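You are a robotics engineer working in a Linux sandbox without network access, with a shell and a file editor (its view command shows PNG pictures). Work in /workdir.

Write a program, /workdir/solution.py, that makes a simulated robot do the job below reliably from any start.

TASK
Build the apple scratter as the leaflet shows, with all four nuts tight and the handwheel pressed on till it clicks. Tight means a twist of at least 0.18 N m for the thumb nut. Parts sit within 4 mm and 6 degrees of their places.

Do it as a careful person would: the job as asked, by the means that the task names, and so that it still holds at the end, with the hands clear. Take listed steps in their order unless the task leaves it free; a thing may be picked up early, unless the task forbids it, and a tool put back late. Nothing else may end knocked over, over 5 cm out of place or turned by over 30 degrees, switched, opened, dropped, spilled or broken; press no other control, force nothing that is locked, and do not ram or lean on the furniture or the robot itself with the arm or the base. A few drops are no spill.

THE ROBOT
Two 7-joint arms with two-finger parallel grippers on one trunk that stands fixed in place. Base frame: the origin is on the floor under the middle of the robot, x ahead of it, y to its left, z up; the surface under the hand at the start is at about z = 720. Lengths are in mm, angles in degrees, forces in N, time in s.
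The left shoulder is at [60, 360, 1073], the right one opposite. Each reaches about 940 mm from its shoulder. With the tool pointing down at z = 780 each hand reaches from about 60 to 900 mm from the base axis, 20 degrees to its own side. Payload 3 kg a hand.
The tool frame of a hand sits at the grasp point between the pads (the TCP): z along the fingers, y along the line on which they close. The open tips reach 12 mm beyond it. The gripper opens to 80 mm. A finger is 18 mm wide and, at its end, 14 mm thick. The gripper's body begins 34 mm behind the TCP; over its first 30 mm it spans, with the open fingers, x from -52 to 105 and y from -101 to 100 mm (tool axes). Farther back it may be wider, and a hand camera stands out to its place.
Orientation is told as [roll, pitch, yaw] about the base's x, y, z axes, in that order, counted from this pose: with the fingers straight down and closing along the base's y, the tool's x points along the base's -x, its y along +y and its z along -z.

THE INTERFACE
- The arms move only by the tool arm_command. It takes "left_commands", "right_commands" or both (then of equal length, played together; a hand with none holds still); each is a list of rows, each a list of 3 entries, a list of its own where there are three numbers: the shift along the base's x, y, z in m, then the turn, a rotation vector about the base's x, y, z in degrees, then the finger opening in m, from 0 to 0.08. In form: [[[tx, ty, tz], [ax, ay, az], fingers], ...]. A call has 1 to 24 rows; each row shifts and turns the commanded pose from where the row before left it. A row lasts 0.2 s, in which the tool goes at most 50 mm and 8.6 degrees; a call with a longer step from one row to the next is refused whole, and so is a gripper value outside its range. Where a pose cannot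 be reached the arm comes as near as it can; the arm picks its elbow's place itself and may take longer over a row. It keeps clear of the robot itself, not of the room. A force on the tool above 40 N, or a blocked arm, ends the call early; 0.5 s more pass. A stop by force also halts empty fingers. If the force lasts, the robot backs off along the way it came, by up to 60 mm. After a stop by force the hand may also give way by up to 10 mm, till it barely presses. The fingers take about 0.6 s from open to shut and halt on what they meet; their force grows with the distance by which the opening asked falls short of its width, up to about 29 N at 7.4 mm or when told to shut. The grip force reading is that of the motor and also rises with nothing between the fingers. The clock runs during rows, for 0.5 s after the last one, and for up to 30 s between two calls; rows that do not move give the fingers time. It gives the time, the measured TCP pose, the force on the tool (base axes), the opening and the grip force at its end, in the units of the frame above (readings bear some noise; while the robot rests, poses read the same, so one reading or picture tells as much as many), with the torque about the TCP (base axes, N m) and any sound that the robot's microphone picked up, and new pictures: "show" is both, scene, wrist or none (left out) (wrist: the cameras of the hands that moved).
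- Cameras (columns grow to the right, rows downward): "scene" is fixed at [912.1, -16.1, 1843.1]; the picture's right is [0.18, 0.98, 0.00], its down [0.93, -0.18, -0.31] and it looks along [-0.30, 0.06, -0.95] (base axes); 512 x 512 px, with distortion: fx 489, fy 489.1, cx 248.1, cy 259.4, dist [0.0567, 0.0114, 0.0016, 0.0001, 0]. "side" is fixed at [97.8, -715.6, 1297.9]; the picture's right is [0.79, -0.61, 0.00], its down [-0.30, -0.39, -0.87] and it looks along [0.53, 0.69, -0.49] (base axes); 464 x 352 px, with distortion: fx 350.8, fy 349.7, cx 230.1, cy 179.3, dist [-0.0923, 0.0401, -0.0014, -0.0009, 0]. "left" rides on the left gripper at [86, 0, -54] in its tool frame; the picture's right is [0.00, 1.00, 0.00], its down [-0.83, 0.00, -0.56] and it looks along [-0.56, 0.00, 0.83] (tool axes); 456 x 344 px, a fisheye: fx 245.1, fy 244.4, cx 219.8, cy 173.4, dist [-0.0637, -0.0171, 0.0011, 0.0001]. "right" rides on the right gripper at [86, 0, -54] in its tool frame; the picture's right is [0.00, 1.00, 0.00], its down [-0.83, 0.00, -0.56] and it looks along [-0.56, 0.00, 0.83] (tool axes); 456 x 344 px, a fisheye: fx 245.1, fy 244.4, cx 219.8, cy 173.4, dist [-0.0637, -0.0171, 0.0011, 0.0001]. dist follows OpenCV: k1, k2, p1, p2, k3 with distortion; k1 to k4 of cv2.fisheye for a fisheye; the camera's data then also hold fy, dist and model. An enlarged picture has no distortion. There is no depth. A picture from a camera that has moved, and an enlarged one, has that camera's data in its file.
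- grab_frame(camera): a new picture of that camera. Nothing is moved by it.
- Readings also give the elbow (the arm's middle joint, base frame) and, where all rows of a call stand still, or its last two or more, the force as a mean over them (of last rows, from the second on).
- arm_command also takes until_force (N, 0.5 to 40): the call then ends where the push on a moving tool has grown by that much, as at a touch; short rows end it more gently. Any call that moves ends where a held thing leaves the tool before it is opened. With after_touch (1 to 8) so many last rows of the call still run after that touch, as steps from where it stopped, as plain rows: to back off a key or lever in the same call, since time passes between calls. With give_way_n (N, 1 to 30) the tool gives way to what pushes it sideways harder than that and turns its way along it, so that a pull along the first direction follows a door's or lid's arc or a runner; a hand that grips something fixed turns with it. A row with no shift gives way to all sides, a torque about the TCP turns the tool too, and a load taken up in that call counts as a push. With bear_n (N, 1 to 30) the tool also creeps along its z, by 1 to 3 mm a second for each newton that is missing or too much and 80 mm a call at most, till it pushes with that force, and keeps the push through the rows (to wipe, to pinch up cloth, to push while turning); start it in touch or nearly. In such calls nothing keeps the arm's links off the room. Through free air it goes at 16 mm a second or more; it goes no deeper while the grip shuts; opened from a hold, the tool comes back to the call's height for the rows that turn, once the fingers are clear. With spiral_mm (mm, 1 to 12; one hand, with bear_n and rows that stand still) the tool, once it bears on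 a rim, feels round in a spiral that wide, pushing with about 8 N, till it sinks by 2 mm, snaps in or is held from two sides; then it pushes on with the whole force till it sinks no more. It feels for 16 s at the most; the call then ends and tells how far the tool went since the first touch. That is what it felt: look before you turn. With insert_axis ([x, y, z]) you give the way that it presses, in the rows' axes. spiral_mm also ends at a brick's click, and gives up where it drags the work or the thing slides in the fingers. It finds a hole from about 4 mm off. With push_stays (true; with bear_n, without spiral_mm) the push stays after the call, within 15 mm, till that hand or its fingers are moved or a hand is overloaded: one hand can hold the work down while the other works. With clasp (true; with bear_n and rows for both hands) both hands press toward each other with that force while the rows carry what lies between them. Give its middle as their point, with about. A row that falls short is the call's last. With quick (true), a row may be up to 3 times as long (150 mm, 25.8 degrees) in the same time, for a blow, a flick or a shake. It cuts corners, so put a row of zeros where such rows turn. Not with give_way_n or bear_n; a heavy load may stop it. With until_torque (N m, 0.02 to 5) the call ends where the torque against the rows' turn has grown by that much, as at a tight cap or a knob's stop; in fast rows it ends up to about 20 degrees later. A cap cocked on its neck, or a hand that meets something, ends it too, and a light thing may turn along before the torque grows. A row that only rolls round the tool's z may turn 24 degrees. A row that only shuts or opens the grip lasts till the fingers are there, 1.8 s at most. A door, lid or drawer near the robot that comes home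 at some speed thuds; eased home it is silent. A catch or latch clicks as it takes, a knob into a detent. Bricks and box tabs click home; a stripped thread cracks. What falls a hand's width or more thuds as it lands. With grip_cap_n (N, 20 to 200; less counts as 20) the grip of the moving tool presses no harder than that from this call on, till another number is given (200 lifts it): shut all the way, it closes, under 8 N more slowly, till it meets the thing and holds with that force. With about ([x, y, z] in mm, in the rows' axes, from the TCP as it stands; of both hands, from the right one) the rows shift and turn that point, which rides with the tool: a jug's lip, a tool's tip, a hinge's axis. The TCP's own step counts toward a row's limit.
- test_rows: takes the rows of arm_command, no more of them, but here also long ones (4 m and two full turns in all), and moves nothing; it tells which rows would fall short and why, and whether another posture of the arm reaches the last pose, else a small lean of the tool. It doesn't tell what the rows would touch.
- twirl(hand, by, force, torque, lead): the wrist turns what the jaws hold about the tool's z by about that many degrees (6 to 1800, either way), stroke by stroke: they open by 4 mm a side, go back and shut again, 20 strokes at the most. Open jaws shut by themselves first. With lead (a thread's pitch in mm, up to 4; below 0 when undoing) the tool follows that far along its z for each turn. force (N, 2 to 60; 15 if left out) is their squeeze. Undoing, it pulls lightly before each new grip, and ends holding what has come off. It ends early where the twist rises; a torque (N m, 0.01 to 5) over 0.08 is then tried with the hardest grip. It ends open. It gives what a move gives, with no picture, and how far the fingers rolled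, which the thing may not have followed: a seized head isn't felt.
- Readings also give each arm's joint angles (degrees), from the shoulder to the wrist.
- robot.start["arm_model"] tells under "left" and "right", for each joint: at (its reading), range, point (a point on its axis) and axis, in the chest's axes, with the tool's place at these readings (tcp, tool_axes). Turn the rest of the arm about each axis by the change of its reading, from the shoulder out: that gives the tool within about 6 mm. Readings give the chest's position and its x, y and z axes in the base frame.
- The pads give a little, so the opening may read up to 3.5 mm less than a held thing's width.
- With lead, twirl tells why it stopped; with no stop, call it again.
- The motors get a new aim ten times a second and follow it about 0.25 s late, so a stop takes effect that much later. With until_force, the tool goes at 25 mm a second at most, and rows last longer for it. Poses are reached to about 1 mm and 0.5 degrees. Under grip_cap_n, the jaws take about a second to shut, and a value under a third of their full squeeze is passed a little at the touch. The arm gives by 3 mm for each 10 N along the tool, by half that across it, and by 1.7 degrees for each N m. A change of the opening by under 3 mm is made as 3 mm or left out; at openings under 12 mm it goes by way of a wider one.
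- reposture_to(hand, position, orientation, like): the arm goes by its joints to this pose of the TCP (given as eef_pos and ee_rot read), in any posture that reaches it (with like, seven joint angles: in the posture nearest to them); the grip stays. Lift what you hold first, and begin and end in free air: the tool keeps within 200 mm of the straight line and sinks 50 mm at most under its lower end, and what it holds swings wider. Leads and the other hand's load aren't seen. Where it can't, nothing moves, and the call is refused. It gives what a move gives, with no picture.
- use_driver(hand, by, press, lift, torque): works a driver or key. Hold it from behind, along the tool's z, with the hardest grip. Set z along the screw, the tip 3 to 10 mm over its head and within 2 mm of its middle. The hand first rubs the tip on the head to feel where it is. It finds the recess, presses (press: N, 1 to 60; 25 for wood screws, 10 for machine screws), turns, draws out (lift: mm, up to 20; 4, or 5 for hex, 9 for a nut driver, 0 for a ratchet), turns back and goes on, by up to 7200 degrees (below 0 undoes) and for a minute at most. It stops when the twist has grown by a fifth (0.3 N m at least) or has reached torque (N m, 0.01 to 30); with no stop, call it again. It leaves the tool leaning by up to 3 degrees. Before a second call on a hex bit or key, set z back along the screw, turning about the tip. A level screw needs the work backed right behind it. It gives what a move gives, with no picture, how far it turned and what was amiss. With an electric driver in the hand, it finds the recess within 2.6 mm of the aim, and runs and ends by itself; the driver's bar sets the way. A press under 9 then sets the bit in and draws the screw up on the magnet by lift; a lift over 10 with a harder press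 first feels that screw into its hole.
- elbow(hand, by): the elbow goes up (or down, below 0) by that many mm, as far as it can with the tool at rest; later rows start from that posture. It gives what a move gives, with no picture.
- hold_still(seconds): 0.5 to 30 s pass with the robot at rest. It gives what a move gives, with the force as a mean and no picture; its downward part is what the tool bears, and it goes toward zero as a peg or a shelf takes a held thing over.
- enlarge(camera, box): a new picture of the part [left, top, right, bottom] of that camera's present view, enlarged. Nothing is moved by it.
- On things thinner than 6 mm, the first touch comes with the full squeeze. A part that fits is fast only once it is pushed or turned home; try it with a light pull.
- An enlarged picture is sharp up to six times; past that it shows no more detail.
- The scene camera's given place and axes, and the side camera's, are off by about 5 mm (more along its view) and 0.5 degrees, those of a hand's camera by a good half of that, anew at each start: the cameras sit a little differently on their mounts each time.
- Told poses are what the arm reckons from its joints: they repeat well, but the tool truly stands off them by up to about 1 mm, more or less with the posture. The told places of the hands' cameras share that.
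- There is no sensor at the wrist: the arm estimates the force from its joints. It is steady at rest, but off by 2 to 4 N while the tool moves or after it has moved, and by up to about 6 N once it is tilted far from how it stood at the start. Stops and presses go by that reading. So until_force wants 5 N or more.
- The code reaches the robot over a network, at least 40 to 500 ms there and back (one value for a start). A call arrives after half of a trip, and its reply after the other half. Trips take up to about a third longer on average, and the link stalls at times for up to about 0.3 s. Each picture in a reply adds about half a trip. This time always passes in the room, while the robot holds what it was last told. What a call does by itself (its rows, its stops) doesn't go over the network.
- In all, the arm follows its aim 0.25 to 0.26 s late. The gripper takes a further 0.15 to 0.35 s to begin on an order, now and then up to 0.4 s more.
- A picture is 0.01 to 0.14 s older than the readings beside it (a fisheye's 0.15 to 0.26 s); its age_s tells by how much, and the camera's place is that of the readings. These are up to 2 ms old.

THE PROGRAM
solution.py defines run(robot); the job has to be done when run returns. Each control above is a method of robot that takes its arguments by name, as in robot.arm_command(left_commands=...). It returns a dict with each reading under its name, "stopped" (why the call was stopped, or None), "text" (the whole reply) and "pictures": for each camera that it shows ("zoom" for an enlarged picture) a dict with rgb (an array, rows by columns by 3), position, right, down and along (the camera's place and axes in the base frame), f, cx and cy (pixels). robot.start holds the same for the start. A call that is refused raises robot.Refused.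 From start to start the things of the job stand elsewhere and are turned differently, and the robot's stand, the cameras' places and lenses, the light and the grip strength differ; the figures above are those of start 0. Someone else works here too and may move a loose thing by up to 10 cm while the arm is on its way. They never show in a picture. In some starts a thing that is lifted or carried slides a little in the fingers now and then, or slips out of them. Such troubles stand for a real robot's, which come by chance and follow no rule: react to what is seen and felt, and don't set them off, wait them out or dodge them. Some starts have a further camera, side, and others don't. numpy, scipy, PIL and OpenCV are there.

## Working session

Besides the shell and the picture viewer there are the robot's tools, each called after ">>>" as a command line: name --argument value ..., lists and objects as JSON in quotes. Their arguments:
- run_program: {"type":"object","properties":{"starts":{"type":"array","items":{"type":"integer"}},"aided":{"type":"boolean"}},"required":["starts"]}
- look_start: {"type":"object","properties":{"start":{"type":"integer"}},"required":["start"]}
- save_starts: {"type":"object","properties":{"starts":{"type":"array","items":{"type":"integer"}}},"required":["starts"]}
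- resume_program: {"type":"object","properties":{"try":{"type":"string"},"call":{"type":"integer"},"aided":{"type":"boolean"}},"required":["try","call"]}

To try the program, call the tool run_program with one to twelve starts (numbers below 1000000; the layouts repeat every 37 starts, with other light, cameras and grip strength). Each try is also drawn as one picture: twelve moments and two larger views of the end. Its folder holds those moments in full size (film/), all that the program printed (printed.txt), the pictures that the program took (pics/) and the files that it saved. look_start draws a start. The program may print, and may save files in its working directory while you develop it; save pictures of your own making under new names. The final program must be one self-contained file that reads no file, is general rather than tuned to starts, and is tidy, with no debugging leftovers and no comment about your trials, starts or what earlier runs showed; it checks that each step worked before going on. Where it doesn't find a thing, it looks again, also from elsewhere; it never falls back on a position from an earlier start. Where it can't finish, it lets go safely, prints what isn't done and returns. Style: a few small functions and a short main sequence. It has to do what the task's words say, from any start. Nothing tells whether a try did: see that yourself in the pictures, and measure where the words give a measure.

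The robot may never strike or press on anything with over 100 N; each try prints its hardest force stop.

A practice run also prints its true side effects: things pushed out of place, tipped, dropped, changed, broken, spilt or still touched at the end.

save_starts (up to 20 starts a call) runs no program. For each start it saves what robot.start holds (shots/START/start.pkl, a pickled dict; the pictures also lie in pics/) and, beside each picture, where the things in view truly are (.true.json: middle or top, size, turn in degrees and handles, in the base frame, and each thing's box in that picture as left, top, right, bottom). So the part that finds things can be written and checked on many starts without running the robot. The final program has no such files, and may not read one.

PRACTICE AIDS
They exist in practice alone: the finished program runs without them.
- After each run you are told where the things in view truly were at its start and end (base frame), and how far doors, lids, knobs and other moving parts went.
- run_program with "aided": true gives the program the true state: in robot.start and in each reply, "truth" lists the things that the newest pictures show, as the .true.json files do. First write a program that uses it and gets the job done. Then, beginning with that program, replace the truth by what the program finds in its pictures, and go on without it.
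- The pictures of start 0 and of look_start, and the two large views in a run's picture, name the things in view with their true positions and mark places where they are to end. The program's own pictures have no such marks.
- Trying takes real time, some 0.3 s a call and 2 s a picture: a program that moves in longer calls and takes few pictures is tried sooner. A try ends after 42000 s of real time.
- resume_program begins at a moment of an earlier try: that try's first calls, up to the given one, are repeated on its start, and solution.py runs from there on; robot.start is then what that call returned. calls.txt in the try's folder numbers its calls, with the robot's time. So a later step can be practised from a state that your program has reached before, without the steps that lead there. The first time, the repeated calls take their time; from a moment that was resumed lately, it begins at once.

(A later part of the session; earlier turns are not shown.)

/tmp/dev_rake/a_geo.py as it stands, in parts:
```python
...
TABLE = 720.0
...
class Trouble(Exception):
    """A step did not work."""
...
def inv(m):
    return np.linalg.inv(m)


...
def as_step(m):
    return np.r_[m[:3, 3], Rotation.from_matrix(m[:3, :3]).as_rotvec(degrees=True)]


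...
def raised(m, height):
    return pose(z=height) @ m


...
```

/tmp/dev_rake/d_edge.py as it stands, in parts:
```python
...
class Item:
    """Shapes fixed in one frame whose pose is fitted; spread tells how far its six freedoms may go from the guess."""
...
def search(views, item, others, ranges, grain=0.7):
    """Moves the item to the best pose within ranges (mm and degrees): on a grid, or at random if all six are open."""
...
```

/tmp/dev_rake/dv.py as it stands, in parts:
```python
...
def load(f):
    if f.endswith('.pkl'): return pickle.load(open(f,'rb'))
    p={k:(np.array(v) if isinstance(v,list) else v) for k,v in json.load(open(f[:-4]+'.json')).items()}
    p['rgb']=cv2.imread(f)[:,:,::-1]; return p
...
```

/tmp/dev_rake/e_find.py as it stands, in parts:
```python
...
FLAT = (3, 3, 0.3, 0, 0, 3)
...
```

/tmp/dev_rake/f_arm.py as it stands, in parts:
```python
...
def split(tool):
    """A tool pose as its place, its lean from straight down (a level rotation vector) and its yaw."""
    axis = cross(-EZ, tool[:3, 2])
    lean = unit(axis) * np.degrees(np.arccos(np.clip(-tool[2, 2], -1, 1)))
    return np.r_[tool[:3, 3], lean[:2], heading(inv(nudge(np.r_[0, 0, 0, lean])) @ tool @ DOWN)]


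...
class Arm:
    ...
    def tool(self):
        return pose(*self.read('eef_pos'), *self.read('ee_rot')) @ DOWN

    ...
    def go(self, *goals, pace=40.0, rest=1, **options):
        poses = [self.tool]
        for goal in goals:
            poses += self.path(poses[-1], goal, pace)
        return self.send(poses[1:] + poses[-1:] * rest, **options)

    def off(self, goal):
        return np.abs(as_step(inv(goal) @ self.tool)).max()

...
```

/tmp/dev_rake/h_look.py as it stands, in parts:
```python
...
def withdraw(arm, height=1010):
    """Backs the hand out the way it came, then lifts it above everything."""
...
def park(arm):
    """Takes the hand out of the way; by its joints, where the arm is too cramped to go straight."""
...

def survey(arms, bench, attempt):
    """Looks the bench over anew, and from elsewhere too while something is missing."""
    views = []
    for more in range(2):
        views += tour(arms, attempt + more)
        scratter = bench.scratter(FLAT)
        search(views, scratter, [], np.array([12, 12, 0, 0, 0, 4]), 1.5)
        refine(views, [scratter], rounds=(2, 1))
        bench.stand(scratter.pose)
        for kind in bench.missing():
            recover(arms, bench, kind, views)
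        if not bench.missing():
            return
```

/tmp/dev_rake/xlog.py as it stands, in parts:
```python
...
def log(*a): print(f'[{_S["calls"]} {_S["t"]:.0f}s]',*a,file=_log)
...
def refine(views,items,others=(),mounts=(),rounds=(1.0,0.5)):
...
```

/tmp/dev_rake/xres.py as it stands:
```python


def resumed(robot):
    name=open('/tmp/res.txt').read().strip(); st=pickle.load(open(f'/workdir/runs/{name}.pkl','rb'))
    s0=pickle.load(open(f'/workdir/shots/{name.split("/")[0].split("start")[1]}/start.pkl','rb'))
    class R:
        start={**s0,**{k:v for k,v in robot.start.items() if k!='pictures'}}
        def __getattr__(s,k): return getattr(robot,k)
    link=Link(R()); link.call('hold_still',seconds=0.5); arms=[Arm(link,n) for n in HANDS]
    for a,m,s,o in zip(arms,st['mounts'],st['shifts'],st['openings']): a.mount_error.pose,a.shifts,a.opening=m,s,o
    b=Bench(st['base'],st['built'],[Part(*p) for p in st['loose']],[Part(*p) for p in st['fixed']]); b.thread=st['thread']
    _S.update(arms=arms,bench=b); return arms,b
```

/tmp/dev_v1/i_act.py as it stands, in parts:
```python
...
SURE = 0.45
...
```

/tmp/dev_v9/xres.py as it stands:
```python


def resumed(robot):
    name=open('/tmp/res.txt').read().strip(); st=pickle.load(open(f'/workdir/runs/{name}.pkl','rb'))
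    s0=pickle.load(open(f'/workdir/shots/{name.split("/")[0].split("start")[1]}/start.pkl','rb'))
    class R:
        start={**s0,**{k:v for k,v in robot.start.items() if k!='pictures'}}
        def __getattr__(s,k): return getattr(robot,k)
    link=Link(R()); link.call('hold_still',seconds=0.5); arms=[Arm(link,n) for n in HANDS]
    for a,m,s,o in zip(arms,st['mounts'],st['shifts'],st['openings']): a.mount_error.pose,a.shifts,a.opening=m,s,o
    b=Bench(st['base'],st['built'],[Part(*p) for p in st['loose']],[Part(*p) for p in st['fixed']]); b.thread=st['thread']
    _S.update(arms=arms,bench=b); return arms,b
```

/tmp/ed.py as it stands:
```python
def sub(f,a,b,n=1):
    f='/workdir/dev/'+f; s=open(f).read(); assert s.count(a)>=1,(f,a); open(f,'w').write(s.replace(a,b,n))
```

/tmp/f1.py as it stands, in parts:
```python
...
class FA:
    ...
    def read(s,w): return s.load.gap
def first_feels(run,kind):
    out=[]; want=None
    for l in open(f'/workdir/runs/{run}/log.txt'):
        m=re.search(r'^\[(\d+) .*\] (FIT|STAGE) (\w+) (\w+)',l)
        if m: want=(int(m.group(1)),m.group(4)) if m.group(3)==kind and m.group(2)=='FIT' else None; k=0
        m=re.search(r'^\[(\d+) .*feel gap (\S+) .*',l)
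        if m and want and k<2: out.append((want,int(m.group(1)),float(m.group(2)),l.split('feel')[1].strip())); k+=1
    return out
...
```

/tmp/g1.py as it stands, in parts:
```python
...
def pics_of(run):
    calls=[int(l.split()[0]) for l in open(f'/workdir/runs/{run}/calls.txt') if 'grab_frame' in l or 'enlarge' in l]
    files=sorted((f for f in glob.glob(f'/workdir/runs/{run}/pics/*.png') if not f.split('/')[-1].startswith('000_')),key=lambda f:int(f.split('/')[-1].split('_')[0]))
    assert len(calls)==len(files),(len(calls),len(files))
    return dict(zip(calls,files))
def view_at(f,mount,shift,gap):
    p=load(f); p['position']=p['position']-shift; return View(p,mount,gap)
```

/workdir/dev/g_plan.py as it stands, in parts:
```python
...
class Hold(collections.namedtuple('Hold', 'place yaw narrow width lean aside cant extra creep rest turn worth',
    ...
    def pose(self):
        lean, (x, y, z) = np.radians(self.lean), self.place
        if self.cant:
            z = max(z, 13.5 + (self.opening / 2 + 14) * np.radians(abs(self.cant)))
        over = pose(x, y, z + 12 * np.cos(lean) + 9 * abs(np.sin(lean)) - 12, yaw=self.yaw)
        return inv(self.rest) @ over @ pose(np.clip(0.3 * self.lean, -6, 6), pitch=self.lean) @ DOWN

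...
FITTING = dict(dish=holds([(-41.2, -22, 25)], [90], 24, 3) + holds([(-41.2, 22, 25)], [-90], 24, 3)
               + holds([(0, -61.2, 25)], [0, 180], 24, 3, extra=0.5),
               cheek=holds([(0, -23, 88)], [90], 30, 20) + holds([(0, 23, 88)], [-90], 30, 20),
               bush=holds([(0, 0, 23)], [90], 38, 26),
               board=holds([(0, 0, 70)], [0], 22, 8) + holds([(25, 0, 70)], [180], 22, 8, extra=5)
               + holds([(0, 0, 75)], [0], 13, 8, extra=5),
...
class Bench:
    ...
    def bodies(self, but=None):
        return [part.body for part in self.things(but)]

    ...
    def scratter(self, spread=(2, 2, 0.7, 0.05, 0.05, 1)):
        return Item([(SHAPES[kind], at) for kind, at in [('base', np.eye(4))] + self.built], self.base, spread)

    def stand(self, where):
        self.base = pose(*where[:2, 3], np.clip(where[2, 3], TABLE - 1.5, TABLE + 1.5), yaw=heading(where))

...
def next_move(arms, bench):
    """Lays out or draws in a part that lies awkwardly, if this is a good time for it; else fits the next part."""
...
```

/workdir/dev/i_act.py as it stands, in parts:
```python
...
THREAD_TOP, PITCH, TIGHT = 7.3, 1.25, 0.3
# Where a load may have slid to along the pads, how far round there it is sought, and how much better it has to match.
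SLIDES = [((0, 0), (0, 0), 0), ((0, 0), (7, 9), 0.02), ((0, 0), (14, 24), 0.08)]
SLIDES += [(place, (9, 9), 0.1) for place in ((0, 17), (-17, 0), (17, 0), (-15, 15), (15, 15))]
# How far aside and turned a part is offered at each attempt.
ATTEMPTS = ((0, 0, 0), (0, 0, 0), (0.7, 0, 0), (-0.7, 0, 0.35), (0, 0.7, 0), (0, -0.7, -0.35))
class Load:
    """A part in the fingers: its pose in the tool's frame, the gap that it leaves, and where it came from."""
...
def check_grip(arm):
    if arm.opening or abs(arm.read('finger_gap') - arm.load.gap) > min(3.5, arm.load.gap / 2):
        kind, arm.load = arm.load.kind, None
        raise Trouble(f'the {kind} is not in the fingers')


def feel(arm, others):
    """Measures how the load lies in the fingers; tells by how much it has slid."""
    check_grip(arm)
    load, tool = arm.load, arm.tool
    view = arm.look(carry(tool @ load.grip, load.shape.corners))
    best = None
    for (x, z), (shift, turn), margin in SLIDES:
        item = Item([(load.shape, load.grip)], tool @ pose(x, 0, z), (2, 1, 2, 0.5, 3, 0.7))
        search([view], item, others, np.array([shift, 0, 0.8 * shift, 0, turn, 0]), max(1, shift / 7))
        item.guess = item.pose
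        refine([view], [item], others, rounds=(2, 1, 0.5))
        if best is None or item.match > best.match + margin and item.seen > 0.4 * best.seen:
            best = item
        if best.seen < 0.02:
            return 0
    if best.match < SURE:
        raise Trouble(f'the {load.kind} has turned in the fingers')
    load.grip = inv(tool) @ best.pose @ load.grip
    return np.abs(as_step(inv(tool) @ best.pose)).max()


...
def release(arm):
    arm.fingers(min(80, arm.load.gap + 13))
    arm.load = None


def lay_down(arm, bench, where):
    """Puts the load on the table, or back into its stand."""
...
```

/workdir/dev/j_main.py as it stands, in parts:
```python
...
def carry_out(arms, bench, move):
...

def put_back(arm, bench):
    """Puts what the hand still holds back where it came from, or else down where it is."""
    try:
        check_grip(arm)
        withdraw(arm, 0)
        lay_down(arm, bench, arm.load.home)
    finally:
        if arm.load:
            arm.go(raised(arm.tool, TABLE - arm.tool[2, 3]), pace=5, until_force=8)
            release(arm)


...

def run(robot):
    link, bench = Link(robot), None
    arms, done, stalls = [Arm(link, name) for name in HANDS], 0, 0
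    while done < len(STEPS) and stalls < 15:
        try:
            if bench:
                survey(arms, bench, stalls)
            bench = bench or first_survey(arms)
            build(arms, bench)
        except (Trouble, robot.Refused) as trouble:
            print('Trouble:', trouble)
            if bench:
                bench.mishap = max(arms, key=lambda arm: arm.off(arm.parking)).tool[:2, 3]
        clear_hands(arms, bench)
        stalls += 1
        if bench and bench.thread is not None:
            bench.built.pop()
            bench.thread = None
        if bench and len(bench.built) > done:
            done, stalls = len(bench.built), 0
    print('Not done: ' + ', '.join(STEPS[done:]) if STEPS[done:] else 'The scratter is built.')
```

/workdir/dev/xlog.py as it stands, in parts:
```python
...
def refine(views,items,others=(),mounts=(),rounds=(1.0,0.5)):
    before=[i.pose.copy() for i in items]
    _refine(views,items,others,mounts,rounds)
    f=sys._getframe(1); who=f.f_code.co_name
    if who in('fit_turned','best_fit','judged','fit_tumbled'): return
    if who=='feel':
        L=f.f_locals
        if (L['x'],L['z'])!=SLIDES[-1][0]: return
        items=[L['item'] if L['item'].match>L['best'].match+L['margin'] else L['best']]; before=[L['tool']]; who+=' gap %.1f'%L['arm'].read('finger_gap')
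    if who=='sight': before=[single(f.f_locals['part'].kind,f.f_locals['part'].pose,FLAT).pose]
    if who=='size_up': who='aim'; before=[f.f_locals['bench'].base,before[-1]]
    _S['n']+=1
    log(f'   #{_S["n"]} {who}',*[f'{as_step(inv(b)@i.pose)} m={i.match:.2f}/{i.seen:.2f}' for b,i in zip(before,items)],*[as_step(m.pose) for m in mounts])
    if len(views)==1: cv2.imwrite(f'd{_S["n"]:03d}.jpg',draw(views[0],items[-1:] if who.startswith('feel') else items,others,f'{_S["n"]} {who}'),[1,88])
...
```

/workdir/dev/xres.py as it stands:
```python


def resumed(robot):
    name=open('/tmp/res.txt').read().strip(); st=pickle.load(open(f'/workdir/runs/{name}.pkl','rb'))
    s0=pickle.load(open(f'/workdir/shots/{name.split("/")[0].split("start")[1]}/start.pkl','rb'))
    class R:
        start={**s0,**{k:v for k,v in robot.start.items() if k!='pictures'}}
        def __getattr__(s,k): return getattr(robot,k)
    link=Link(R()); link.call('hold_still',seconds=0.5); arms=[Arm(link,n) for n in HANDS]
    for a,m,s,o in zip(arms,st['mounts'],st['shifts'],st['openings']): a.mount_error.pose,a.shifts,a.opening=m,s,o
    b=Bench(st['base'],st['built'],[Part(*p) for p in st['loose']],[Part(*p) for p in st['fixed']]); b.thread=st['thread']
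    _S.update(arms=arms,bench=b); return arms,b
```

```bash
cd /workdir; grep -h "TROUBLE" runs/0{29,30,35,49}_start*/log.txt | sed -E 's/^\[[^]]*\] //; s/\(left hand\)|\(right hand\)//; s/row [0-9]+//; s/(left|right) hand/hand/; s/[0-9]+ N.*//' | cut -c1-110 | sort | uniq -c | sort -rn | head -50; grep -H -A3 "has turned in the fingers" runs/0{28,29,30,35,49}_start*/log.txt | cut -c6-170 | head -50
```

```text
     62 TROUBLE in travel the hand was stopped: stopped in  : the held thing left the tool; the commanded pose is now 
     45 TROUBLE in carry_out the board does not go in
     29 TROUBLE in drag the cheek is not where it was
     29 TROUBLE in carry_out harness slip
     18 TROUBLE in next_move no way to take a cheek to its place
     16 TROUBLE in next_move no way to take a nut to its place
     13 TROUBLE in next_move no way to take a board to its place
     11 TROUBLE in pick the hand was stopped: stopped in  : the held thing left the tool; the commanded pose is now th
     11 TROUBLE in next_move no way to take a bush to its place
     11 TROUBLE in lay_down harness slip
      8 TROUBLE in pick the hand does not get at the cheek
      7 TROUBLE in pick the rail has slid too far in the fingers
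      5 TROUBLE in travel the hand was stopped: stopped in  : the force on the tool passed its limit at 
      5 TROUBLE in pick the hand does not get at the bush
      5 TROUBLE in lay_down the nut is not where it was
      5 TROUBLE in drag the fingertips do not get at the cheek
      5 TROUBLE in drag the fingertips do not get at the board
      4 TROUBLE in drag the wheel is not where it was
      4 TROUBLE in drag the board is not where it was
      3 TROUBLE in pick the fingers missed the rail
      3 TROUBLE in pick the fingers missed the nut
      3 TROUBLE in pick the cheek is not where it was
      3 TROUBLE in pick the cheek has slid too far in the fingers
      2 TROUBLE in pick the rail is not where it was
      2 TROUBLE in pick the hand does not get at the dish
      2 TROUBLE in pick the fingers missed the cheek
      2 TROUBLE in pick the dish is not where it was
      2 TROUBLE in pick the board has slid too far in the fingers
      2 TROUBLE in lay_down the board is not where it was
      2 TROUBLE in drag the nut is not where it was
      2 TROUBLE in carry_out the scratter is not where it was
      1 TROUBLE in travel the hand falls short
      1 TROUBLE in pick the wheel is not where it was
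      1 TROUBLE in pick the nut is not where it was
      1 TROUBLE in pick the hand falls short
      1 TROUBLE in pick the hand does not get at the nut
      1 TROUBLE in pick the hand does not get at the drum
      1 TROUBLE in pick the hand does not get at the board
      1 TROUBLE in pick the fingers missed the bush
      1 TROUBLE in pick the fingers missed the board
      1 TROUBLE in pick the bush is not where it was
      1 TROUBLE in pick the board is not where it was
      1 TROUBLE in pick the board has turned in the fingers
      1 TROUBLE in nut_height the nut is not on its rod
      1 TROUBLE in lay_down the drum is not where it was
      1 TROUBLE in lay_down the bush has turned in the fingers
      1 TROUBLE in lay_down the board has turned in the fingers
      1 TROUBLE in drag the drum is not where it was
      1 TROUBLE in carry_out the hand falls short
028_start0/log.txt:[423 913s] TROUBLE in pick the cheek has turned in the fingers
028_start0/log.txt-[426 917s]    #47 feel gap 19.7 [-14.35   0.1   14.83   0.02   1.38   0.39] m=0.38/0.22 [  0.59   0.2    5.48  -0.   -11.58  -0.27] m=0.45/0.13
028_start0/log.txt:[426 917s] TROUBLE in lay_down the cheek has turned in the fingers
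028_start0/log.txt-[427 920s]       arm_command in ['clear_hands', 'put_back'] STOP stopped in row 6 (left hand): the force on the tool changed by as much as was ask
028_start0/log.txt-[455 966s]    #48 survey [0.02 0.35 0.49 0.   0.   0.11] m=0.72/3.44
028_start0/log.txt-[455 966s] GUESSES cheek 0.58(572,237,0,0) 0.37(599,237,0,0) 0.35(545,237,0,0) 0.26(605,222,0,90) 0.26(605,219,0,90) 0.27(560,222,0,90) 0.26(560,2

028_start13/log.txt:[843 1680s] TROUBLE in carry_out the bush has turned in the fingers
028_start13/log.txt-[849 1692s]    #68 feel gap 25.9 [-0.13  0.2   0.04  0.02  1.48 -0.1 ] m=0.84/0.31 [-0.13  0.2   0.04  0.02  1.48 -0.1 ] m=0.84/0.31
028_start13/log.txt-[852 1699s]       arm_command in ['lay_down'] STOP stopped in row 7 (left hand): the force on the tool changed by as much as was asked; the comma
028_start13/log.txt-[855 1702s]    #69 sight [-0.16 -0.42  0.16 -0.   -0.    0.15] m=0.88/0.37

028_start13/log.txt:[976 1936s] TROUBLE in carry_out the bush has turned in the fingers
028_start13/log.txt-[981 1945s]    #82 feel gap 25.9 [ 0.29  0.16 -0.27  0.05 -0.05  0.04] m=0.90/0.30 [ 0.29  0.16 -0.27  0.05 -0.05  0.04] m=0.90/0.30
028_start13/log.txt-[984 1952s]       arm_command in ['lay_down'] STOP stopped in row 8 (left hand): the force on the tool changed by as much as was asked; the comma
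028_start13/log.txt-[987 1955s]    #83 sight [ 0.16 -0.78  0.13  0.   -0.   -0.21] m=0.90/0.37

028_start13/log.txt:[1053 2067s] TROUBLE in carry_out the bush has turned in the fingers
028_start13/log.txt-[1056 2075s]       arm_command in ['travel', 'must_go'] STOP stopped in row 3 (left hand): the held thing left the tool; the commanded pose is no
028_start13/log.txt-[1056 2075s] TROUBLE in travel the left hand was stopped: stopped in row 3 (left hand): the held thing left the tool; the commanded pose is now t
028_start13/log.txt-[1057 2077s]       arm_command in ['clear_hands', 'put_back'] STOP stopped in row 9 (left hand): the force on the tool changed by as much as was 

028_start5/log.txt:[1286 2411s] TROUBLE in pick the hopper has turned in the fingers
028_start5/log.txt-[1289 2414s]    #169 feel gap 77.4 [ 0.45  0.26 16.12 -0.01 -5.71 -0.1 ] m=0.28/0.40 [ 5.07 -0.06  4.12  0.07 -4.51 -0.39] m=0.34/0.39
028_start5/log.txt:[1289 2414s] TROUBLE in lay_down the hopper has turned in the fingers
028_start5/log.txt-[1290 2416s]       arm_command in ['clear_hands', 'put_back'] STOP stopped in row 5 (right hand): the force on the tool changed by as much as was 
028_start5/log.txt-[1316 2461s]    #170 survey [ 0.54  0.89  1.07 -0.    0.   -0.27] m=0.67/1.30
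028_start5/log.txt-[1316 2461s] GUESSES hopper 0.67(626,-273,0,0) 0.42(659,-276,0,0) 0.41(617,-303,0,0) 0.40(629,-240,0,0) 0.36(593,-267,0,0) 0.35(608,-216,0,0) 0.40

028_start6/log.txt:[381 937s] TROUBLE in pick the cheek has turned in the fingers
028_start6/log.txt-[384 942s]    #48 feel gap 19.6 [-13.08  -0.93  13.84  -0.03  -1.25  -0.22] m=0.29/0.17 [ 3.06  1.14  5.2   0.05 -9.84 -0.21] m=0.39/0.13
028_start6/log.txt:[384 942s] TROUBLE in lay_down the cheek has turned in the fingers
028_start6/log.txt-[385 944s]       arm_command in ['clear_hands', 'put_back'] STOP stopped in row 5 (left hand): the force on the tool changed by as much as was ask
028_start6/log.txt-[412 995s]    #49 survey [-0.13 -0.24  0.47  0.    0.   -0.16] m=0.66/3.20
028_start6/log.txt-[412 995s] GUESSES cheek 0.57(521,-216,0,0) 0.39(557,-207,0,90) 0.38(557,-207,0,90) 0.39(494,-216,0,0) 0.35(548,-219,0,0) 0.31(524,-225,0,90) 0.31

030_start113/log.txt:[95 199s] TROUBLE in lay_down the bush has turned in the fingers
030_start113/log.txt-[101 212s]    #9 feel gap 31.4 [-0.11 -0.33  0.56  0.25 -0.47 -0.42] m=0.53/0.22
030_start113/log.txt-[109 227s]    #10 sight [0.63 0.45 0.02 0.   0.   5.65] m=0.88/0.36
030_start113/log.txt-[135 279s]    #11 survey [ 0.47  0.61 -0.09 -0.   -0.   -0.09] m=0.61/5.31

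035_start208/log.txt:[996 2342s] TROUBLE in pick the board has turned in the fingers
035_start208/log.txt-[999 2347s]    #111 feel gap 7.3 [-7.83 -2.08 25.38  0.1  -9.98 -0.72] m=0.41/0.19
035_start208/log.txt:[999 2347s] TROUBLE in lay_down the board has turned in the fingers
035_start208/log.txt-[1000 2350s]       arm_command in ['clear_hands', 'put_back'] STOP stopped in row 7 (left hand): the force on the tool changed by as much as was
035_start208/log.txt-[1025 2399s]    #112 survey [-0.81  0.43 -0.35 -0.   -0.    0.07] m=0.69/2.04
035_start208/log.txt-[1025 2399s] GUESSES board 0.79(596,216,0,90) 0.70(599,222,20,90) 0.58(611,276,20,0) 0.59(614,225,0,90) 0.56(611,231,0,90) 0.57(578,225,0,90) 0.
```

```bash
cd /workdir; grep -E "FIT|STAGE|DRAG|TROUBLE|BEST|STOP" runs/049_start141/log.txt | cut -c1-200 | sed -n 1,90p
```

```text
[56 91s] STAGE rail left score 10.8 from (587.9 -159.9 719.9 | 0.0 0.0 88.9) tool (590.9 -159.9 736.3 | -0.0 10.0 -1.1) open 32 l10 o0 c0 t0 to (580.0 420.0 720.0 | 0.0 0.0 -90.0)
[68 144s] TROUBLE in pick the fingers missed the rail
[108 223s] BEST rail (526.4 -115.5 721.2 | -0.0 0.0 88.8) m=0.93/2.03
[108 223s] STAGE nut right score 10.4 from (719.4 -121.3 720.0 | -0.0 -0.0 -0.0) tool (722.3 -120.6 742.4 | -0.0 10.0 15.0) open 38 l10 o0 c0 t0 to (680.1 -220.0 720.0 | 0.0 0.0 -45.0)
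[130 280s] STAGE bush left score 9.0 from (427.4 -52.5 719.9 | 0.0 -0.0 168.6) tool (426.2 -58.4 745.7 | -0.0 30.0 -101.4) open 38 l30 o0 c0 t0 to (680.0 420.0 720.0 | 0.0 0.0 0.0)
[157 359s]       arm_command in ['lay_down'] STOP stopped in row 8 (left hand): the force on the tool changed by as much as was asked; the commanded pose now lies on the row's line, as far along as th
[160 363s] STAGE wheel right score 8.8 from (861.7 -316.1 720.1 | 0.0 0.0 -108.0) tool (859.2 -317.7 746.5 | -0.0 -10.0 32.0) open 40 l-10 o0 c0 t0 to (538.8 -241.2 720.0 | 0.0 0.0 45.0)
[186 427s]       arm_command in ['lay_down'] STOP stopped in row 9 (right hand): the force on the tool changed by as much as was asked; the commanded pose now lies on the row's line, as far along as t
[189 431s] STAGE nut right score 8.6 from (774.9 -31.5 720.0 | 0.0 -0.0 -0.0) tool (777.1 -33.6 742.4 | 8.0 10.0 -45.0) open 38 l10 o0 c-8 t0 to (719.9 -320.0 720.0 | 0.0 0.0 135.0)
[215 494s] STAGE nut left score 7.7 from (773.3 15.3 720.0 | -0.0 -0.0 -0.0) tool (755.5 32.5 740.4 | -4.0 20.0 60.0) open 80 l20 o24 c4 t0 to (380.0 360.1 720.0 | 0.0 0.0 45.0)
[238 556s]       arm_command in ['lay_down'] STOP stopped in row 5 (left hand): the force on the tool changed by as much as was asked; the commanded pose now lies on the row's line, as far along as th
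[241 559s] STAGE rail left score 5.0 from (526.4 -115.5 721.2 | -0.0 0.0 88.8) tool (459.4 -114.1 740.3 | -8.0 10.0 178.8) open 32 l10 o0 c8 t0 to (500.0 500.0 720.0 | 0.0 0.0 45.0)
[266 619s]       arm_command in ['lay_down'] STOP stopped in row 8 (left hand): the force on the tool changed by as much as was asked; the commanded pose now lies on the row's line, as far along as th
[269 623s] FIT dish right score 5.8 from (399.6 95.3 719.9 | -0.0 0.0 168.8) tool (354.9 81.8 744.9 | -0.0 -0.0 78.8) open 24 l0 o0 c0 t0 to (584.5 -0.0 735.8 | 0.0 0.0 90.0)
[304 686s] FIT cheek right score 8.9 from (579.1 142.8 719.8 | 0.0 0.0 -87.5) tool (556.1 141.8 807.8 | 0.0 -0.0 2.5) open 30 l0 o0 c0 t0 to (585.5 59.9 740.3 | 0.0 0.0 89.8)
[317 711s]       arm_command in ['travel', 'must_go'] STOP stopped in row 9 (right hand): the held thing left the tool; the commanded pose is now the measured one heard thud F [0.2, -0.2, -0.3] T [0.1
[317 711s] TROUBLE in travel the right hand was stopped: stopped in row 9 (right hand): the held thing left the tool; the commanded pose is now the measured one
[355 784s] BEST cheek (576.0 140.4 728.6 | 3.5 -87.2 -93.3) m=0.56/0.93
[367 818s] BEST cheek (590.9 57.0 735.5 | -0.0 0.0 94.1) m=0.03/1.36
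[382 847s] BEST cheek (585.5 148.0 732.0 | -0.1 -39.0 -89.6) m=0.55/0.87
[382 847s] TROUBLE in next_move no way to take a cheek to its place
[416 956s] BEST cheek (585.0 145.3 729.5 | 0.3 -54.8 -89.8) m=0.76/1.34
[429 1008s] BEST cheek (677.2 299.9 730.0 | 89.8 90.0 0.0) m=0.18/0.70
[442 1037s] BEST cheek (587.2 59.5 735.4 | 0.0 -0.0 90.1) m=0.03/1.30
[454 1063s] BEST cheek (584.8 145.0 728.6 | 0.4 -54.6 -89.9) m=0.81/1.31
[489 1148s] BEST cheek (585.0 145.7 729.5 | 0.2 -54.7 -89.8) m=0.69/1.55
[502 1184s] BEST cheek (584.0 -67.5 732.2 | -0.0 -0.0 -88.4) m=0.03/1.32
[516 1213s] BEST cheek (584.9 145.8 728.6 | -0.2 54.5 90.2) m=0.80/1.36
[516 1213s] DRAG cheek right score 5.0 from (585.0 145.3 729.5 | 0.3 -54.8 -89.8) tool (579.2 153.8 758.5 | 0.0 -0.0 90.0) to (546.1 122.8 729.5 | 0.3 -54.8 -89.8)
[525 1264s]       arm_command in ['drag'] STOP stopped in row 7 (right hand): the force on the tool changed by as much as was asked; the commanded pose now lies on the row's line, as far along as the 
[529 1271s] STAGE cheek right score 5.8 from (547.4 110.1 730.2 | -90.0 -90.0 0.0) tool (547.4 149.4 739.2 | 0.0 -0.0 0.0) open 80 l0 o0 c0 t90 to (395.4 -304.6 815.0 | -90.0 0.0 135.0)
[536 1282s]       arm_command in ['pick', 'descend'] STOP stopped in row 2 (right hand): the force on the tool changed by as much as was asked; the commanded pose now lies on the row's line, as far al
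[538 1285s]       arm_command in ['pick', 'descend'] STOP stopped in row 1 (right hand): the force on the tool changed by as much as was asked; the commanded pose now lies on the row's line, as far al
[539 1286s] TROUBLE in pick the hand does not get at the cheek
[579 1366s] BEST cheek (571.8 110.9 730.9 | -90.1 -90.0 0.0) m=0.77/1.37
[591 1415s] BEST cheek (589.0 56.7 737.7 | -0.0 0.0 93.9) m=0.06/1.35
[608 1446s] BEST cheek (514.6 243.6 732.7 | -0.0 -0.0 -89.7) m=0.26/1.53
[623 1486s] BEST cheek (583.3 -55.1 736.3 | -0.0 0.0 -93.9) m=0.04/1.29
[667 1586s] BEST cheek (571.5 110.1 731.3 | 1.0 -89.3 -91.0) m=0.78/1.24
[678 1619s] BEST cheek (571.5 110.1 731.1 | 2.2 -89.6 -92.3) m=0.79/0.95
[689 1645s] BEST cheek (587.3 59.2 736.4 | 0.0 -0.0 90.2) m=0.06/1.30
[689 1645s] STAGE cheek left score 5.0 from (571.8 110.9 730.9 | -90.1 -90.0 0.0) tool (571.9 150.1 739.9 | 0.0 -0.0 -0.1) open 80 l0 o0 c0 t90 to (360.0 130.0 815.0 | -90.0 0.0 180.0)
[696 1666s]       arm_command in ['pick', 'descend'] STOP stopped in row 3 (left hand): the force on the tool changed by as much as was asked; the commanded pose now lies on the row's line, as far alo
[703 1678s]       arm_command in ['pick', 'descend'] STOP stopped in row 3 (left hand): the force on the tool changed by as much as was asked; the commanded pose now lies on the row's line, as far alo
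[704 1679s] TROUBLE in pick the hand does not get at the cheek
[744 1757s] BEST cheek (572.0 110.7 731.0 | -90.1 -90.0 0.0) m=0.76/1.37
[756 1804s] BEST cheek (572.0 110.4 731.3 | 22.2 -89.7 -112.2) m=0.87/1.09
[770 1834s] BEST cheek (571.8 110.3 731.9 | -15.8 -89.9 -74.1) m=0.82/1.33
[781 1866s] BEST cheek (571.5 110.3 731.5 | 15.8 -89.8 -105.8) m=0.76/1.19
[822 1948s] BEST cheek (571.7 110.7 731.3 | 11.0 -89.8 -101.0) m=0.82/1.49
[836 1980s] BEST cheek (585.8 -68.6 733.4 | -0.0 -0.0 -86.4) m=0.04/1.41
[850 2007s] BEST cheek (633.8 234.6 815.1 | 90.0 0.0 -87.1) m=0.23/1.35
[850 2007s] STAGE cheek right score 5.2 from (572.0 110.7 731.0 | -90.1 -90.0 0.0) tool (572.0 150.0 740.0 | 0.0 -0.0 -0.1) open 80 l0 o0 c0 t90 to (395.4 -304.6 815.0 | -90.0 0.0 135.0)
[862 2039s]       arm_command in ['pick', 'descend'] STOP stopped in row 8 (right hand): the force on the tool changed by as much as was asked; the commanded pose now lies on the row's line, as far al
[877 2073s]       arm_command in ['lay_down'] STOP stopped in row 6 (right hand): the force on the tool changed by as much as was asked; the commanded pose now lies on the row's line, as far along as 
[880 2076s] FIT cheek right score 5.8 from (395.7 -305.0 815.4 | -90.0 -0.0 134.7) tool (333.1 -366.9 838.4 | 135.3 90.0 0.0) open 30 l0 o0 c0 t0 to (584.8 -60.3 741.2 | 0.0 0.0 -90.1)
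[936 2193s] TROUBLE in next_move no way to take a cheek to its place
[976 2268s] BEST cheek (554.0 223.3 727.0 | -0.1 40.4 89.8) m=0.76/1.72
[1010 2359s] BEST board (550.6 298.9 730.4 | -9.4 -0.3 -0.1) m=0.74/1.23
[1010 2359s] STAGE cheek left score 0.9 from (554.0 223.3 727.0 | -0.1 40.4 89.8) tool (620.1 281.6 795.9 | -42.1 15.0 -13.4) open 30 l20 o0 c0 t0 to (380.0 120.0 720.0 | 0.0 0.0 0.0)
[1025 2398s] TROUBLE in pick the cheek has slid too far in the fingers
[1026 2400s]       arm_command in ['travel', 'must_go'] STOP stopped in row 5 (left hand): the held thing left the tool; the commanded pose is now the measured one heard None F [0.4, -1.9, -0.3] T [0.
[1026 2400s] TROUBLE in travel the left hand was stopped: stopped in row 5 (left hand): the held thing left the tool; the commanded pose is now the measured one
[1028 2407s]       arm_command in ['clear_hands', 'put_back'] STOP stopped in row 3 (left hand): the force on the tool changed by as much as was asked; the commanded pose now lies on the row's line, a
[1068 2500s] BEST cheek (582.7 156.3 730.9 | -0.2 -78.3 -89.1) m=0.72/1.30
[1068 2500s] STAGE cheek right score 3.9 from (582.7 156.3 730.9 | 0.2 78.3 90.9) tool (582.2 192.9 747.7 | 11.7 0.0 0.7) open 80 l0 o0 c0 t90 to (395.4 -304.6 815.0 | 90.0 0.0 -45.0)
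[1079 2546s]       arm_command in ['pick', 'descend'] STOP stopped in row 5 (right hand): the force on the tool changed by as much as was asked; the commanded pose now lies on the row's line, as far a
[1082 2549s]       arm_command in ['pick', 'descend'] STOP stopped in row 5 (right hand): the force on the tool changed by as much as was asked; the commanded pose now lies on the row's line, as far a
[1083 2550s] TROUBLE in pick the hand does not get at the cheek
[1125 2639s] BEST cheek (582.7 156.7 730.9 | 0.3 -78.2 -89.5) m=0.72/1.30
[1125 2639s] STAGE cheek left score 3.8 from (582.7 156.7 730.9 | -0.3 78.2 90.5) tool (582.2 193.3 747.7 | 11.8 -0.1 0.7) open 80 l0 o0 c0 t90 to (360.0 130.0 815.0 | 90.0 0.0 -0.0)
[1146 2704s]       arm_command in ['lay_down'] STOP stopped in row 7 (left hand): the force on the tool changed by as much as was asked; the commanded pose now lies on the row's line, as far along as 
[1149 2708s] FIT cheek right score 4.1 from (359.2 129.3 815.4 | 90.0 0.0 0.6) tool (360.1 41.3 838.4 | -99.5 90.0 171.1) open 30 l0 o0 c0 t0 to (585.0 59.3 741.3 | 0.0 0.0 90.1)
[1196 2810s] FIT bush left score 5.6 from (341.5 -90.3 719.9 | -0.0 0.0 119.8) tool (341.5 -90.3 742.9 | 0.0 0.0 -150.2) open 38 l0 o0 c0 t0 to (585.0 -61.0 814.0 | 0.0 0.0 -90.1)
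[1242 2899s] FIT bush left score 5.9 from (679.9 421.1 720.0 | -0.0 0.0 0.1) tool (679.9 421.1 743.0 | -0.0 -0.0 -89.9) open 38 l0 o0 c0 t0 to (585.4 58.9 814.9 | 0.0 0.0 -90.0)
[1281 2982s]       arm_command in ['carry_out', 'insert'] STOP stopped in row 8 (left hand): the force on the tool changed by as much as was asked; the commanded pose now lies on the row's line, as fa
[1285 2986s] TROUBLE in next_move no way to take a board to its place
[1326 3085s] BEST board (552.0 298.5 722.1 | 8.3 -0.2 -180.0) m=0.64/1.18
[1340 3134s] BEST board (549.2 257.8 737.6 | 36.3 -0.6 179.9) m=0.69/1.16
[1340 3134s] STAGE board left score -0.2 from (552.0 298.5 722.1 | 8.3 -0.2 -180.0) tool (587.2 309.7 798.2 | -24.3 0.2 0.0) open 26 l0 o0 c16 t0 to (380.0 0.0 720.0 | 0.0 0.0 -90.0)
[1353 3187s] TROUBLE in pick the fingers missed the board
[1390 3267s] BEST board (549.2 257.9 735.5 | -33.5 0.1 -0.1) m=0.70/0.96
[1402 3296s] BEST board (541.5 470.3 728.1 | 0.0 -0.0 134.3) m=0.02/1.37
[1417 3325s] BEST board (623.4 -3.7 789.1 | 0.0 0.0 -89.7) m=0.00/1.56
[1457 3411s] BEST board (549.4 257.8 735.7 | -33.5 0.1 -0.0) m=0.69/1.00
[1471 3444s] BEST board (549.2 -3.9 773.9 | -0.0 -0.0 -88.7) m=0.00/1.40
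[1485 3473s] BEST board (935.8 -575.5 773.6 | -95.7 90.0 0.0) m=0.20/1.55
[1485 3473s] FIT board left score 8.8 from (549.2 257.8 737.6 | 36.3 -0.6 179.9) tool (549.9 299.2 794.0 | -36.3 0.6 -0.1) open 22 l0 o0 c0 t0 to (623.4 -0.8 780.9 | 0.0 0.0 -90.2)
[1491 3494s]       arm_command in ['pick', 'descend'] STOP stopped in row 2 (left hand): the force on the tool changed by as much as was asked; the commanded pose now lies on the row's line, as far al
[1493 3496s]       arm_command in ['pick', 'descend'] STOP stopped in row 1 (left hand): the force on the tool changed by as much as was asked; the commanded pose now lies on the row's line, as far al
```

```bash
cd /workdir; cp -r dev /tmp/dev_v10; cat > /tmp/e1.py <<'E'
exec(open('/tmp/ed.py').read())
sub('i_act.py','''# Where a load may have slid to along the pads, how far round there it is sought, and how much better it has to match.
SLIDES = [((0, 0), (0, 0), 0), ((0, 0), (7, 9), 0.02), ((0, 0), (14, 24), 0.08)]
SLIDES += [(place, (9, 9), 0.1) for place in ((0, 17), (-17, 0), (17, 0), (-15, 15), (15, 15))]
''','''# How a load may have slid or turned on the pads, how far round there it is sought, and how much better it has to match.
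SLIDES = [(pose(), (0, 0), 0), (pose(), (7, 9), 0.02), (pose(), (14, 24), 0.08)]
SLIDES += [(pose(pitch=turn), (5, 5), 0.08) for turn in (-8, 8, -16, 16)]
SLIDES += [(pose(x, 0, z), (9, 9), 0.1) for x, z in ((0, 17), (-17, 0), (17, 0), (-15, 15), (15, 15))]
''')
sub('i_act.py','''    for (x, z), (shift, turn), margin in SLIDES:
        item = Item([(load.shape, load.grip)], tool @ pose(x, 0, z), (2, 1, 2, 0.5, 3, 0.7))
''','''    for slide, (shift, turn), margin in SLIDES:
        item = Item([(load.shape, load.grip)], tool @ slide, (2, 1, 2, 0.5, 3, 0.7))
''')
sub('xlog.py',"if (L['x'],L['z'])!=SLIDES[-1][0]: return","if L['slide'] is not SLIDES[-1][0]: return")
sub('h_look.py','''def survey(arms, bench, attempt):''','''def relocate(bench, views):
    """Measures where the scratter stands now, as it may have been pushed."""
    near, far = bench.scratter(FLAT), bench.scratter(FLAT)
    for shift, turn, grain in ((80, 24, 5), (30, 9, 3)):
        search(views, far, [], np.array([shift, shift, 0, 0, 0, turn]), grain)
    for item in (near, far):
        search(views, item, [], np.array([12, 12, 0, 0, 0, 4]), 1.5)
        item.guess = item.pose
        refine(views, [item], rounds=(2, 1))
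    best = max(near, far, key=lambda item: item.match)
    if best.match < 0.9 * SURE:
        raise Trouble('the scratter was not found')
    bench.stand(best.pose)


def survey(arms, bench, attempt):''')
sub('h_look.py','''        scratter = bench.scratter(FLAT)
        search(views, scratter, [], np.array([12, 12, 0, 0, 0, 4]), 1.5)
        refine(views, [scratter], rounds=(2, 1))
        bench.stand(scratter.pose)
''','''        relocate(bench, views)
''')
s=open('/workdir/dev/j_main.py').read()
a,b=s.index('def put_back'),s.index('def run(')
s=s[:a]+'''def lift_clear(arm, bench):
    withdraw(arm, 0)
    arm.go(raised(arm.tool, 40), pace=10, rest=3)
    feel(arm, bench.bodies())


def put_back(arm, bench):
    lay_down(arm, bench, arm.load.home)


def put_down(arm, _):
    arm.go(raised(arm.tool, TABLE - arm.tool[2, 3]), pace=5, until_force=8)
    release(arm)


def clear_hands(arms, bench):
    """Puts what a hand still holds back where it came from, or else down where it is, and parks both hands."""
    for arm in sorted(arms, key=lambda arm: arm.load is not None):
        for step in (lift_clear, put_back, put_down):
            with contextlib.suppress(Trouble, arm.link.robot.Refused):
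                if arm.load:
                    check_grip(arm)
                    step(arm, bench)
        with contextlib.suppress(Trouble, arm.link.robot.Refused):
            park(arm)


'''+s[b:]
open('/workdir/dev/j_main.py','w').write(s)
E
python3 /tmp/e1.py; cat > /tmp/f3.py <<'E'
exec(open('/tmp/f1.py').read())
NEW=list(SLIDES); OLD=NEW[:3]+NEW[7:]
for run in sorted(glob.glob('/workdir/runs/0[234]*_start*/log.txt')):
    run=run.split('/')[-2]
    if run[:3] not in ('029','030','049'): continue
    try: P=pics_of(run)
    except Exception as e: print(run,'skip'); continue
    for kind in ('drum','hopper'):
        for (n0,hand),n,gap,txt in first_feels(run,kind):
            st=pickle.load(open(f'/workdir/runs/{run}/state_{n0}.pkl','rb')); i=int(hand=='right')
            v=view_at(P[n],Item([],st['mounts'][i],np.zeros(6)),np.median(st['shifts'][i],axis=0),gap); R=[]
            for S in (OLD,NEW):
                SLIDES[:]=S
                g0=inv(FITTING[kind][0].pose); a=FA(v,Load(kind,g0,gap,None))
                try: feel(a,[]); R.append(as_step(a.load.grip@inv(g0)))
                except Trouble as e: R.append(np.full(6,99.))
            if np.abs(R[0]-R[1]).max()>0.5: print(run,kind,n,txt,R[0].round(1),R[1].round(1),flush=True)
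E
time python3 /tmp/f3.py
```

```text
029_start100 skip
029_start101 skip
029_start102 skip
029_start103 skip
029_start104 skip
029_start105 skip
029_start106 skip
029_start107 skip
029_start108 skip
029_start109 skip
029_start110 skip
029_start111 skip
030_start112 skip
030_start113 skip
030_start114 skip
030_start115 skip
030_start116 skip
030_start117 skip
030_start118 skip
030_start119 skip
030_start120 skip
030_start121 skip
030_start122 skip
030_start123 skip
049_start137 drum 534 gap 9.6 [ 0.17 -0.17  0.48 -0.   -0.69 -0.03] m=0.53/0.11 [-0.7  0.   5.4 -0.   5.7 -0. ] [  0.6   0.1  -1.5   0.  -13.2  -0.1]
real	0m39.943s
user	1m16.786s
sys	0m0.538s
```

```bash
cd /workdir; grep -E "FIT|STAGE|DRAG|TROUBLE|TIGHTEN" runs/049_start137/log.txt | cut -c1-220 | sed -n '/^\[1098/,$p' | head -14; cat /tmp/q2.py | head -40
```

```text
[1098 2211s] FIT nut right score 6.7 from (521.0 24.1 719.9 | -0.0 -0.0 0.0) tool (521.0 24.1 741.9 | -0.0 -0.0 45.0) open 38 l0 o0 c0 t0 to (627.6 65.9 868.5 | 0.0 0.0 12.7)
[1129 2297s] TIGHTEN [-60. -80.] [(45, -45), (45, -45)]
[1161 2444s] FIT nut right score 6.7 from (637.8 -198.1 719.9 | 0.0 0.0 45.0) tool (637.8 -198.1 741.9 | 0.0 0.0 30.0) open 38 l0 o0 c0 t0 to (652.5 -48.7 868.5 | 0.0 0.0 41.6)
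[1193 2512s] TIGHTEN [ 60. -80.] [(45, -45), (45, -45)]
[1228 2665s] FIT nut left score 4.3 from (484.4 320.5 719.8 | -0.0 0.0 180.0) tool (484.4 320.5 741.8 | 0.0 -0.0 -30.0) open 38 l0 o0 c0 t0 to (783.9 99.9 868.5 | 0.0 0.0 -138.8)
[1267 2748s] TIGHTEN [-60.  80.] [(45, -45), (0, 0)]
[1302 2901s] STAGE wheel right score 10.3 from (499.3 -358.4 719.8 | 0.0 -0.0 -45.2) tool (504.2 -354.9 747.7 | -0.0 40.0 34.8) open 40 l40 o0 c0 t0 to (658.8 -221.2 720.0 | 0.0 0.0 45.0)
[1328 2964s] TROUBLE in next_move no way to take a nut to its place
[1366 3040s] TROUBLE in next_move no way to take a nut to its place
[1406 3138s] TROUBLE in next_move no way to take a nut to its place
[1446 3226s] TROUBLE in next_move no way to take a nut to its place
[1484 3311s] TROUBLE in next_move no way to take a nut to its place
[1521 3390s] TROUBLE in next_move no way to take a nut to its place
[1561 3491s] TROUBLE in next_move no way to take a nut to its place
exec(open('/tmp/p6.py').read())
def why(arm,tool,opening,things):
    P=arm.posture(tool); out={'free':freedom(arm,tool,P),'span':np.linalg.norm(P.wrist-arm.shoulder),'span75':np.linalg.norm(P.wrist+75*EZ-arm.shoulder)}
    for t in things:
        pts=cloud([t])
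        for n,(a,b,r) in zip(('flange','wrist','fore'),limbs(tool,P)):
            g=from_line(pts,a,b).min()-r
            if g<12: out[n+':'+t.kind]=g
        for back in (0,20,45,80):
            local=carry(inv(tool),pts-back*EZ)
            for n,(shape,at) in zip(('f1','f2','body'),gripper(opening)):
                g=shape.distance(carry(inv(at),local)).min()
                if g<8: out[n+':'+t.kind]=min(g,out.get(n+':'+t.kind,99))
    return {k:round(float(v),1) for k,v in out.items()},P.joints.round()
if __name__=='__main__' and sys.argv[0].endswith('q2.py'):
  b=bench_of(15); moves=[]; plan(b,moves)
  m,bb=moves[2]; print('orig',why(arms[0],m.tool,m.hold.opening,bb.things()))
  for n,(m,bb) in enumerate(moves):
    if n==2 or len(bb.built)==14 and m.seat is not None:
        c=bb.copy(); nut=Part('nut',pose(911,118,720))
        for arm in arms:
          for lean in (30,36,42,48,54):
            best=max(((room(arm,t:=pose(911,118,720,yaw=yaw)@Hold((0,0,21),0,38,26.4,lean).grasp,38,cloud(c.things())),yaw) for yaw in range(0,360,10)))
            t=pose(911,118,720,yaw=best[1])@Hold((0,0,21),0,38,26.4,lean).grasp
            print(len(c.built),arm.name,lean,round(best[0],1),best[1],*why(arm,t,38,c.things()))
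```

```bash
cd /workdir; ls shots | tr '\n' ' '; cat > /tmp/xr1.py <<'E'


def _run(robot):
    arms,bench=resumed(robot); first=True
    for stalls in range(5):
        try:
            if not first: survey(arms,bench,stalls)
            while len(bench.built)<8: carry_out(arms,bench,next_move(arms,bench))
            break
        except (Trouble,robot.Refused) as t:
            print('Trouble:',t); bench.mishap = max(arms, key=lambda arm: arm.off(arm.parking)).tool[:2, 3]
        first=False; clear_hands(arms,bench)
    print(len(bench.built))
E
echo 049_start137/state_517 > /tmp/res.txt; ./build.sh dev/xlog.py dev/xres.py /tmp/xr1.py
```

```text
0 1 10 11 12 124 126 13 14 15 16 17 18 19 2 20 200 206 209 21 22 23 24 25 26 27 28 29 3 30 31 32 33 34 35 36 4 5 6 7 8 9 
```

>>> resume_program --try "049_start137" --call 517

```text
start 137: the program ran to its end; ended at 1059 s after 0 calls; force stops 0; side effects: none; picture: runs/052_start137/film.png
truly, at the start (base frame, mm): scratter base middle [683.0, -38.0, 801.0], turned -91.0 degrees; pulp dish middle [401.0, 179.0, 735.0], turned 74.0 degrees; oak cheek middle [593.0, 86.0, 770.0], turned -97.0 degrees; top rail middle [704.0, -164.0, 731.0], turned 88.0 degrees; bronze bush middle [797.0, -229.0, 733.0], turned -161.0 degrees; oak cheek middle [648.0, 164.0, 770.0], turned 92.0 degrees; top rail middle [528.0, -183.0, 731.0], turned 178.0 degrees; bronze bush middle [465.0, -457.0, 733.0], turned -134.0 degrees; breast board middle [650.0, 250.0, 768.0], turned 0.0 degrees; breast board middle [650.0, 210.0, 768.0], turned 0.0 degrees; studded drum middle [841.0, 159.0, 758.0], turned 180.0 degrees; green hopper middle [692.0, -376.0, 751.0], turned 14.0 degrees; thumb nut middle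 [834.0, -25.0, 731.0], turned 92.0 degrees; thumb nut middle [829.0, -163.0, 731.0], turned -3.0 degrees; thumb nut middle [914.0, 249.0, 731.0], turned 76.0 degrees; thumb nut middle [520.0, 25.0, 731.0], turned -68.0 degrees
truly, at the end (base frame, mm): scratter base middle [684.0, -38.0, 801.0], turned -91.0 degrees; pulp dish middle [684.0, -38.0, 750.0], turned -91.0 degrees; oak cheek middle [683.0, -98.0, 790.0], turned -91.0 degrees; top rail middle [421.0, -100.0, 731.0], turned 180.0 degrees; bronze bush middle [683.0, -98.0, 827.0], turned 89.0 degrees; oak cheek middle [685.0, 23.0, 790.0], turned 89.0 degrees; top rail middle [528.0, -183.0, 731.0], turned 178.0 degrees; bronze bush middle [686.0, 23.0, 827.0], turned -91.0 degrees; breast board middle [645.0, -37.0, 820.0], turned -91.0 degrees; breast board middle [722.0, -38.0, 820.0], turned -91.0 degrees; studded drum middle [841.0, 159.0, 758.0], turned 180.0 degrees; green hopper middle [692.0, -376.0, 751.0], turned 14.0 degrees; thumb nut middle [400.0, -300.0, 731.0], turned -105.0 degrees; thumb nut middle [638.0, -198.0, 731.0], turned -94.0 degrees; thumb nut middle [484.0, 321.0, 731.0], turned -104.0 degrees; thumb nut middle [520.0, 25.0, 731.0], turned -68.0 degrees
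CRASH FileNotFoundError(2, 'No such file or directory')
```

>>> save_starts --starts '[137]'

```text
shots/137: start.pkl, pics/000_scene.true.json, pics/000_right.true.json, pics/000_left.true.json, pics/000_side.true.json
```

>>> resume_program --try "049_start137" --call 517

```text
start 137: the program ran to its end; ended at 1131 s after 41 calls; force stops 0; side effects: none; picture: runs/054_start137/film.png
truly, at the start (base frame, mm): scratter base middle [683.0, -38.0, 801.0], turned -91.0 degrees; pulp dish middle [401.0, 179.0, 735.0], turned 74.0 degrees; oak cheek middle [593.0, 86.0, 770.0], turned -97.0 degrees; top rail middle [704.0, -164.0, 731.0], turned 88.0 degrees; bronze bush middle [797.0, -229.0, 733.0], turned -161.0 degrees; oak cheek middle [648.0, 164.0, 770.0], turned 92.0 degrees; top rail middle [528.0, -183.0, 731.0], turned 178.0 degrees; bronze bush middle [465.0, -457.0, 733.0], turned -134.0 degrees; breast board middle [650.0, 250.0, 768.0], turned 0.0 degrees; breast board middle [650.0, 210.0, 768.0], turned 0.0 degrees; studded drum middle [841.0, 159.0, 758.0], turned 180.0 degrees; green hopper middle [692.0, -376.0, 751.0], turned 14.0 degrees; thumb nut middle [834.0, -25.0, 731.0], turned 92.0 degrees; thumb nut middle [829.0, -163.0, 731.0], turned -3.0 degrees; thumb nut middle [914.0, 249.0, 731.0], turned 76.0 degrees; thumb nut middle [520.0, 25.0, 731.0], turned -68.0 degrees
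truly, at the end (base frame, mm): scratter base middle [684.0, -38.0, 801.0], turned -91.0 degrees; pulp dish middle [684.0, -38.0, 750.0], turned -91.0 degrees; oak cheek middle [683.0, -98.0, 790.0], turned -91.0 degrees; top rail middle [421.0, -100.0, 731.0], turned 180.0 degrees; bronze bush middle [683.0, -98.0, 827.0], turned 89.0 degrees; oak cheek middle [685.0, 23.0, 790.0], turned 89.0 degrees; top rail middle [528.0, -183.0, 731.0], turned 178.0 degrees; bronze bush middle [685.0, 23.0, 827.0], turned -91.0 degrees; breast board middle [645.0, -37.0, 820.0], turned -91.0 degrees; breast board middle [722.0, -38.0, 820.0], turned -91.0 degrees; studded drum middle [684.0, -54.0, 833.0], turned 179.0 degrees; green hopper middle [692.0, -376.0, 751.0], turned 14.0 degrees; thumb nut middle [400.0, -300.0, 731.0], turned -105.0 degrees; thumb nut middle [638.0, -198.0, 731.0], turned -94.0 degrees; thumb nut middle [484.0, 321.0, 731.0], turned -104.0 degrees; thumb nut middle [520.0, 25.0, 731.0], turned -68.0 degrees
8
```

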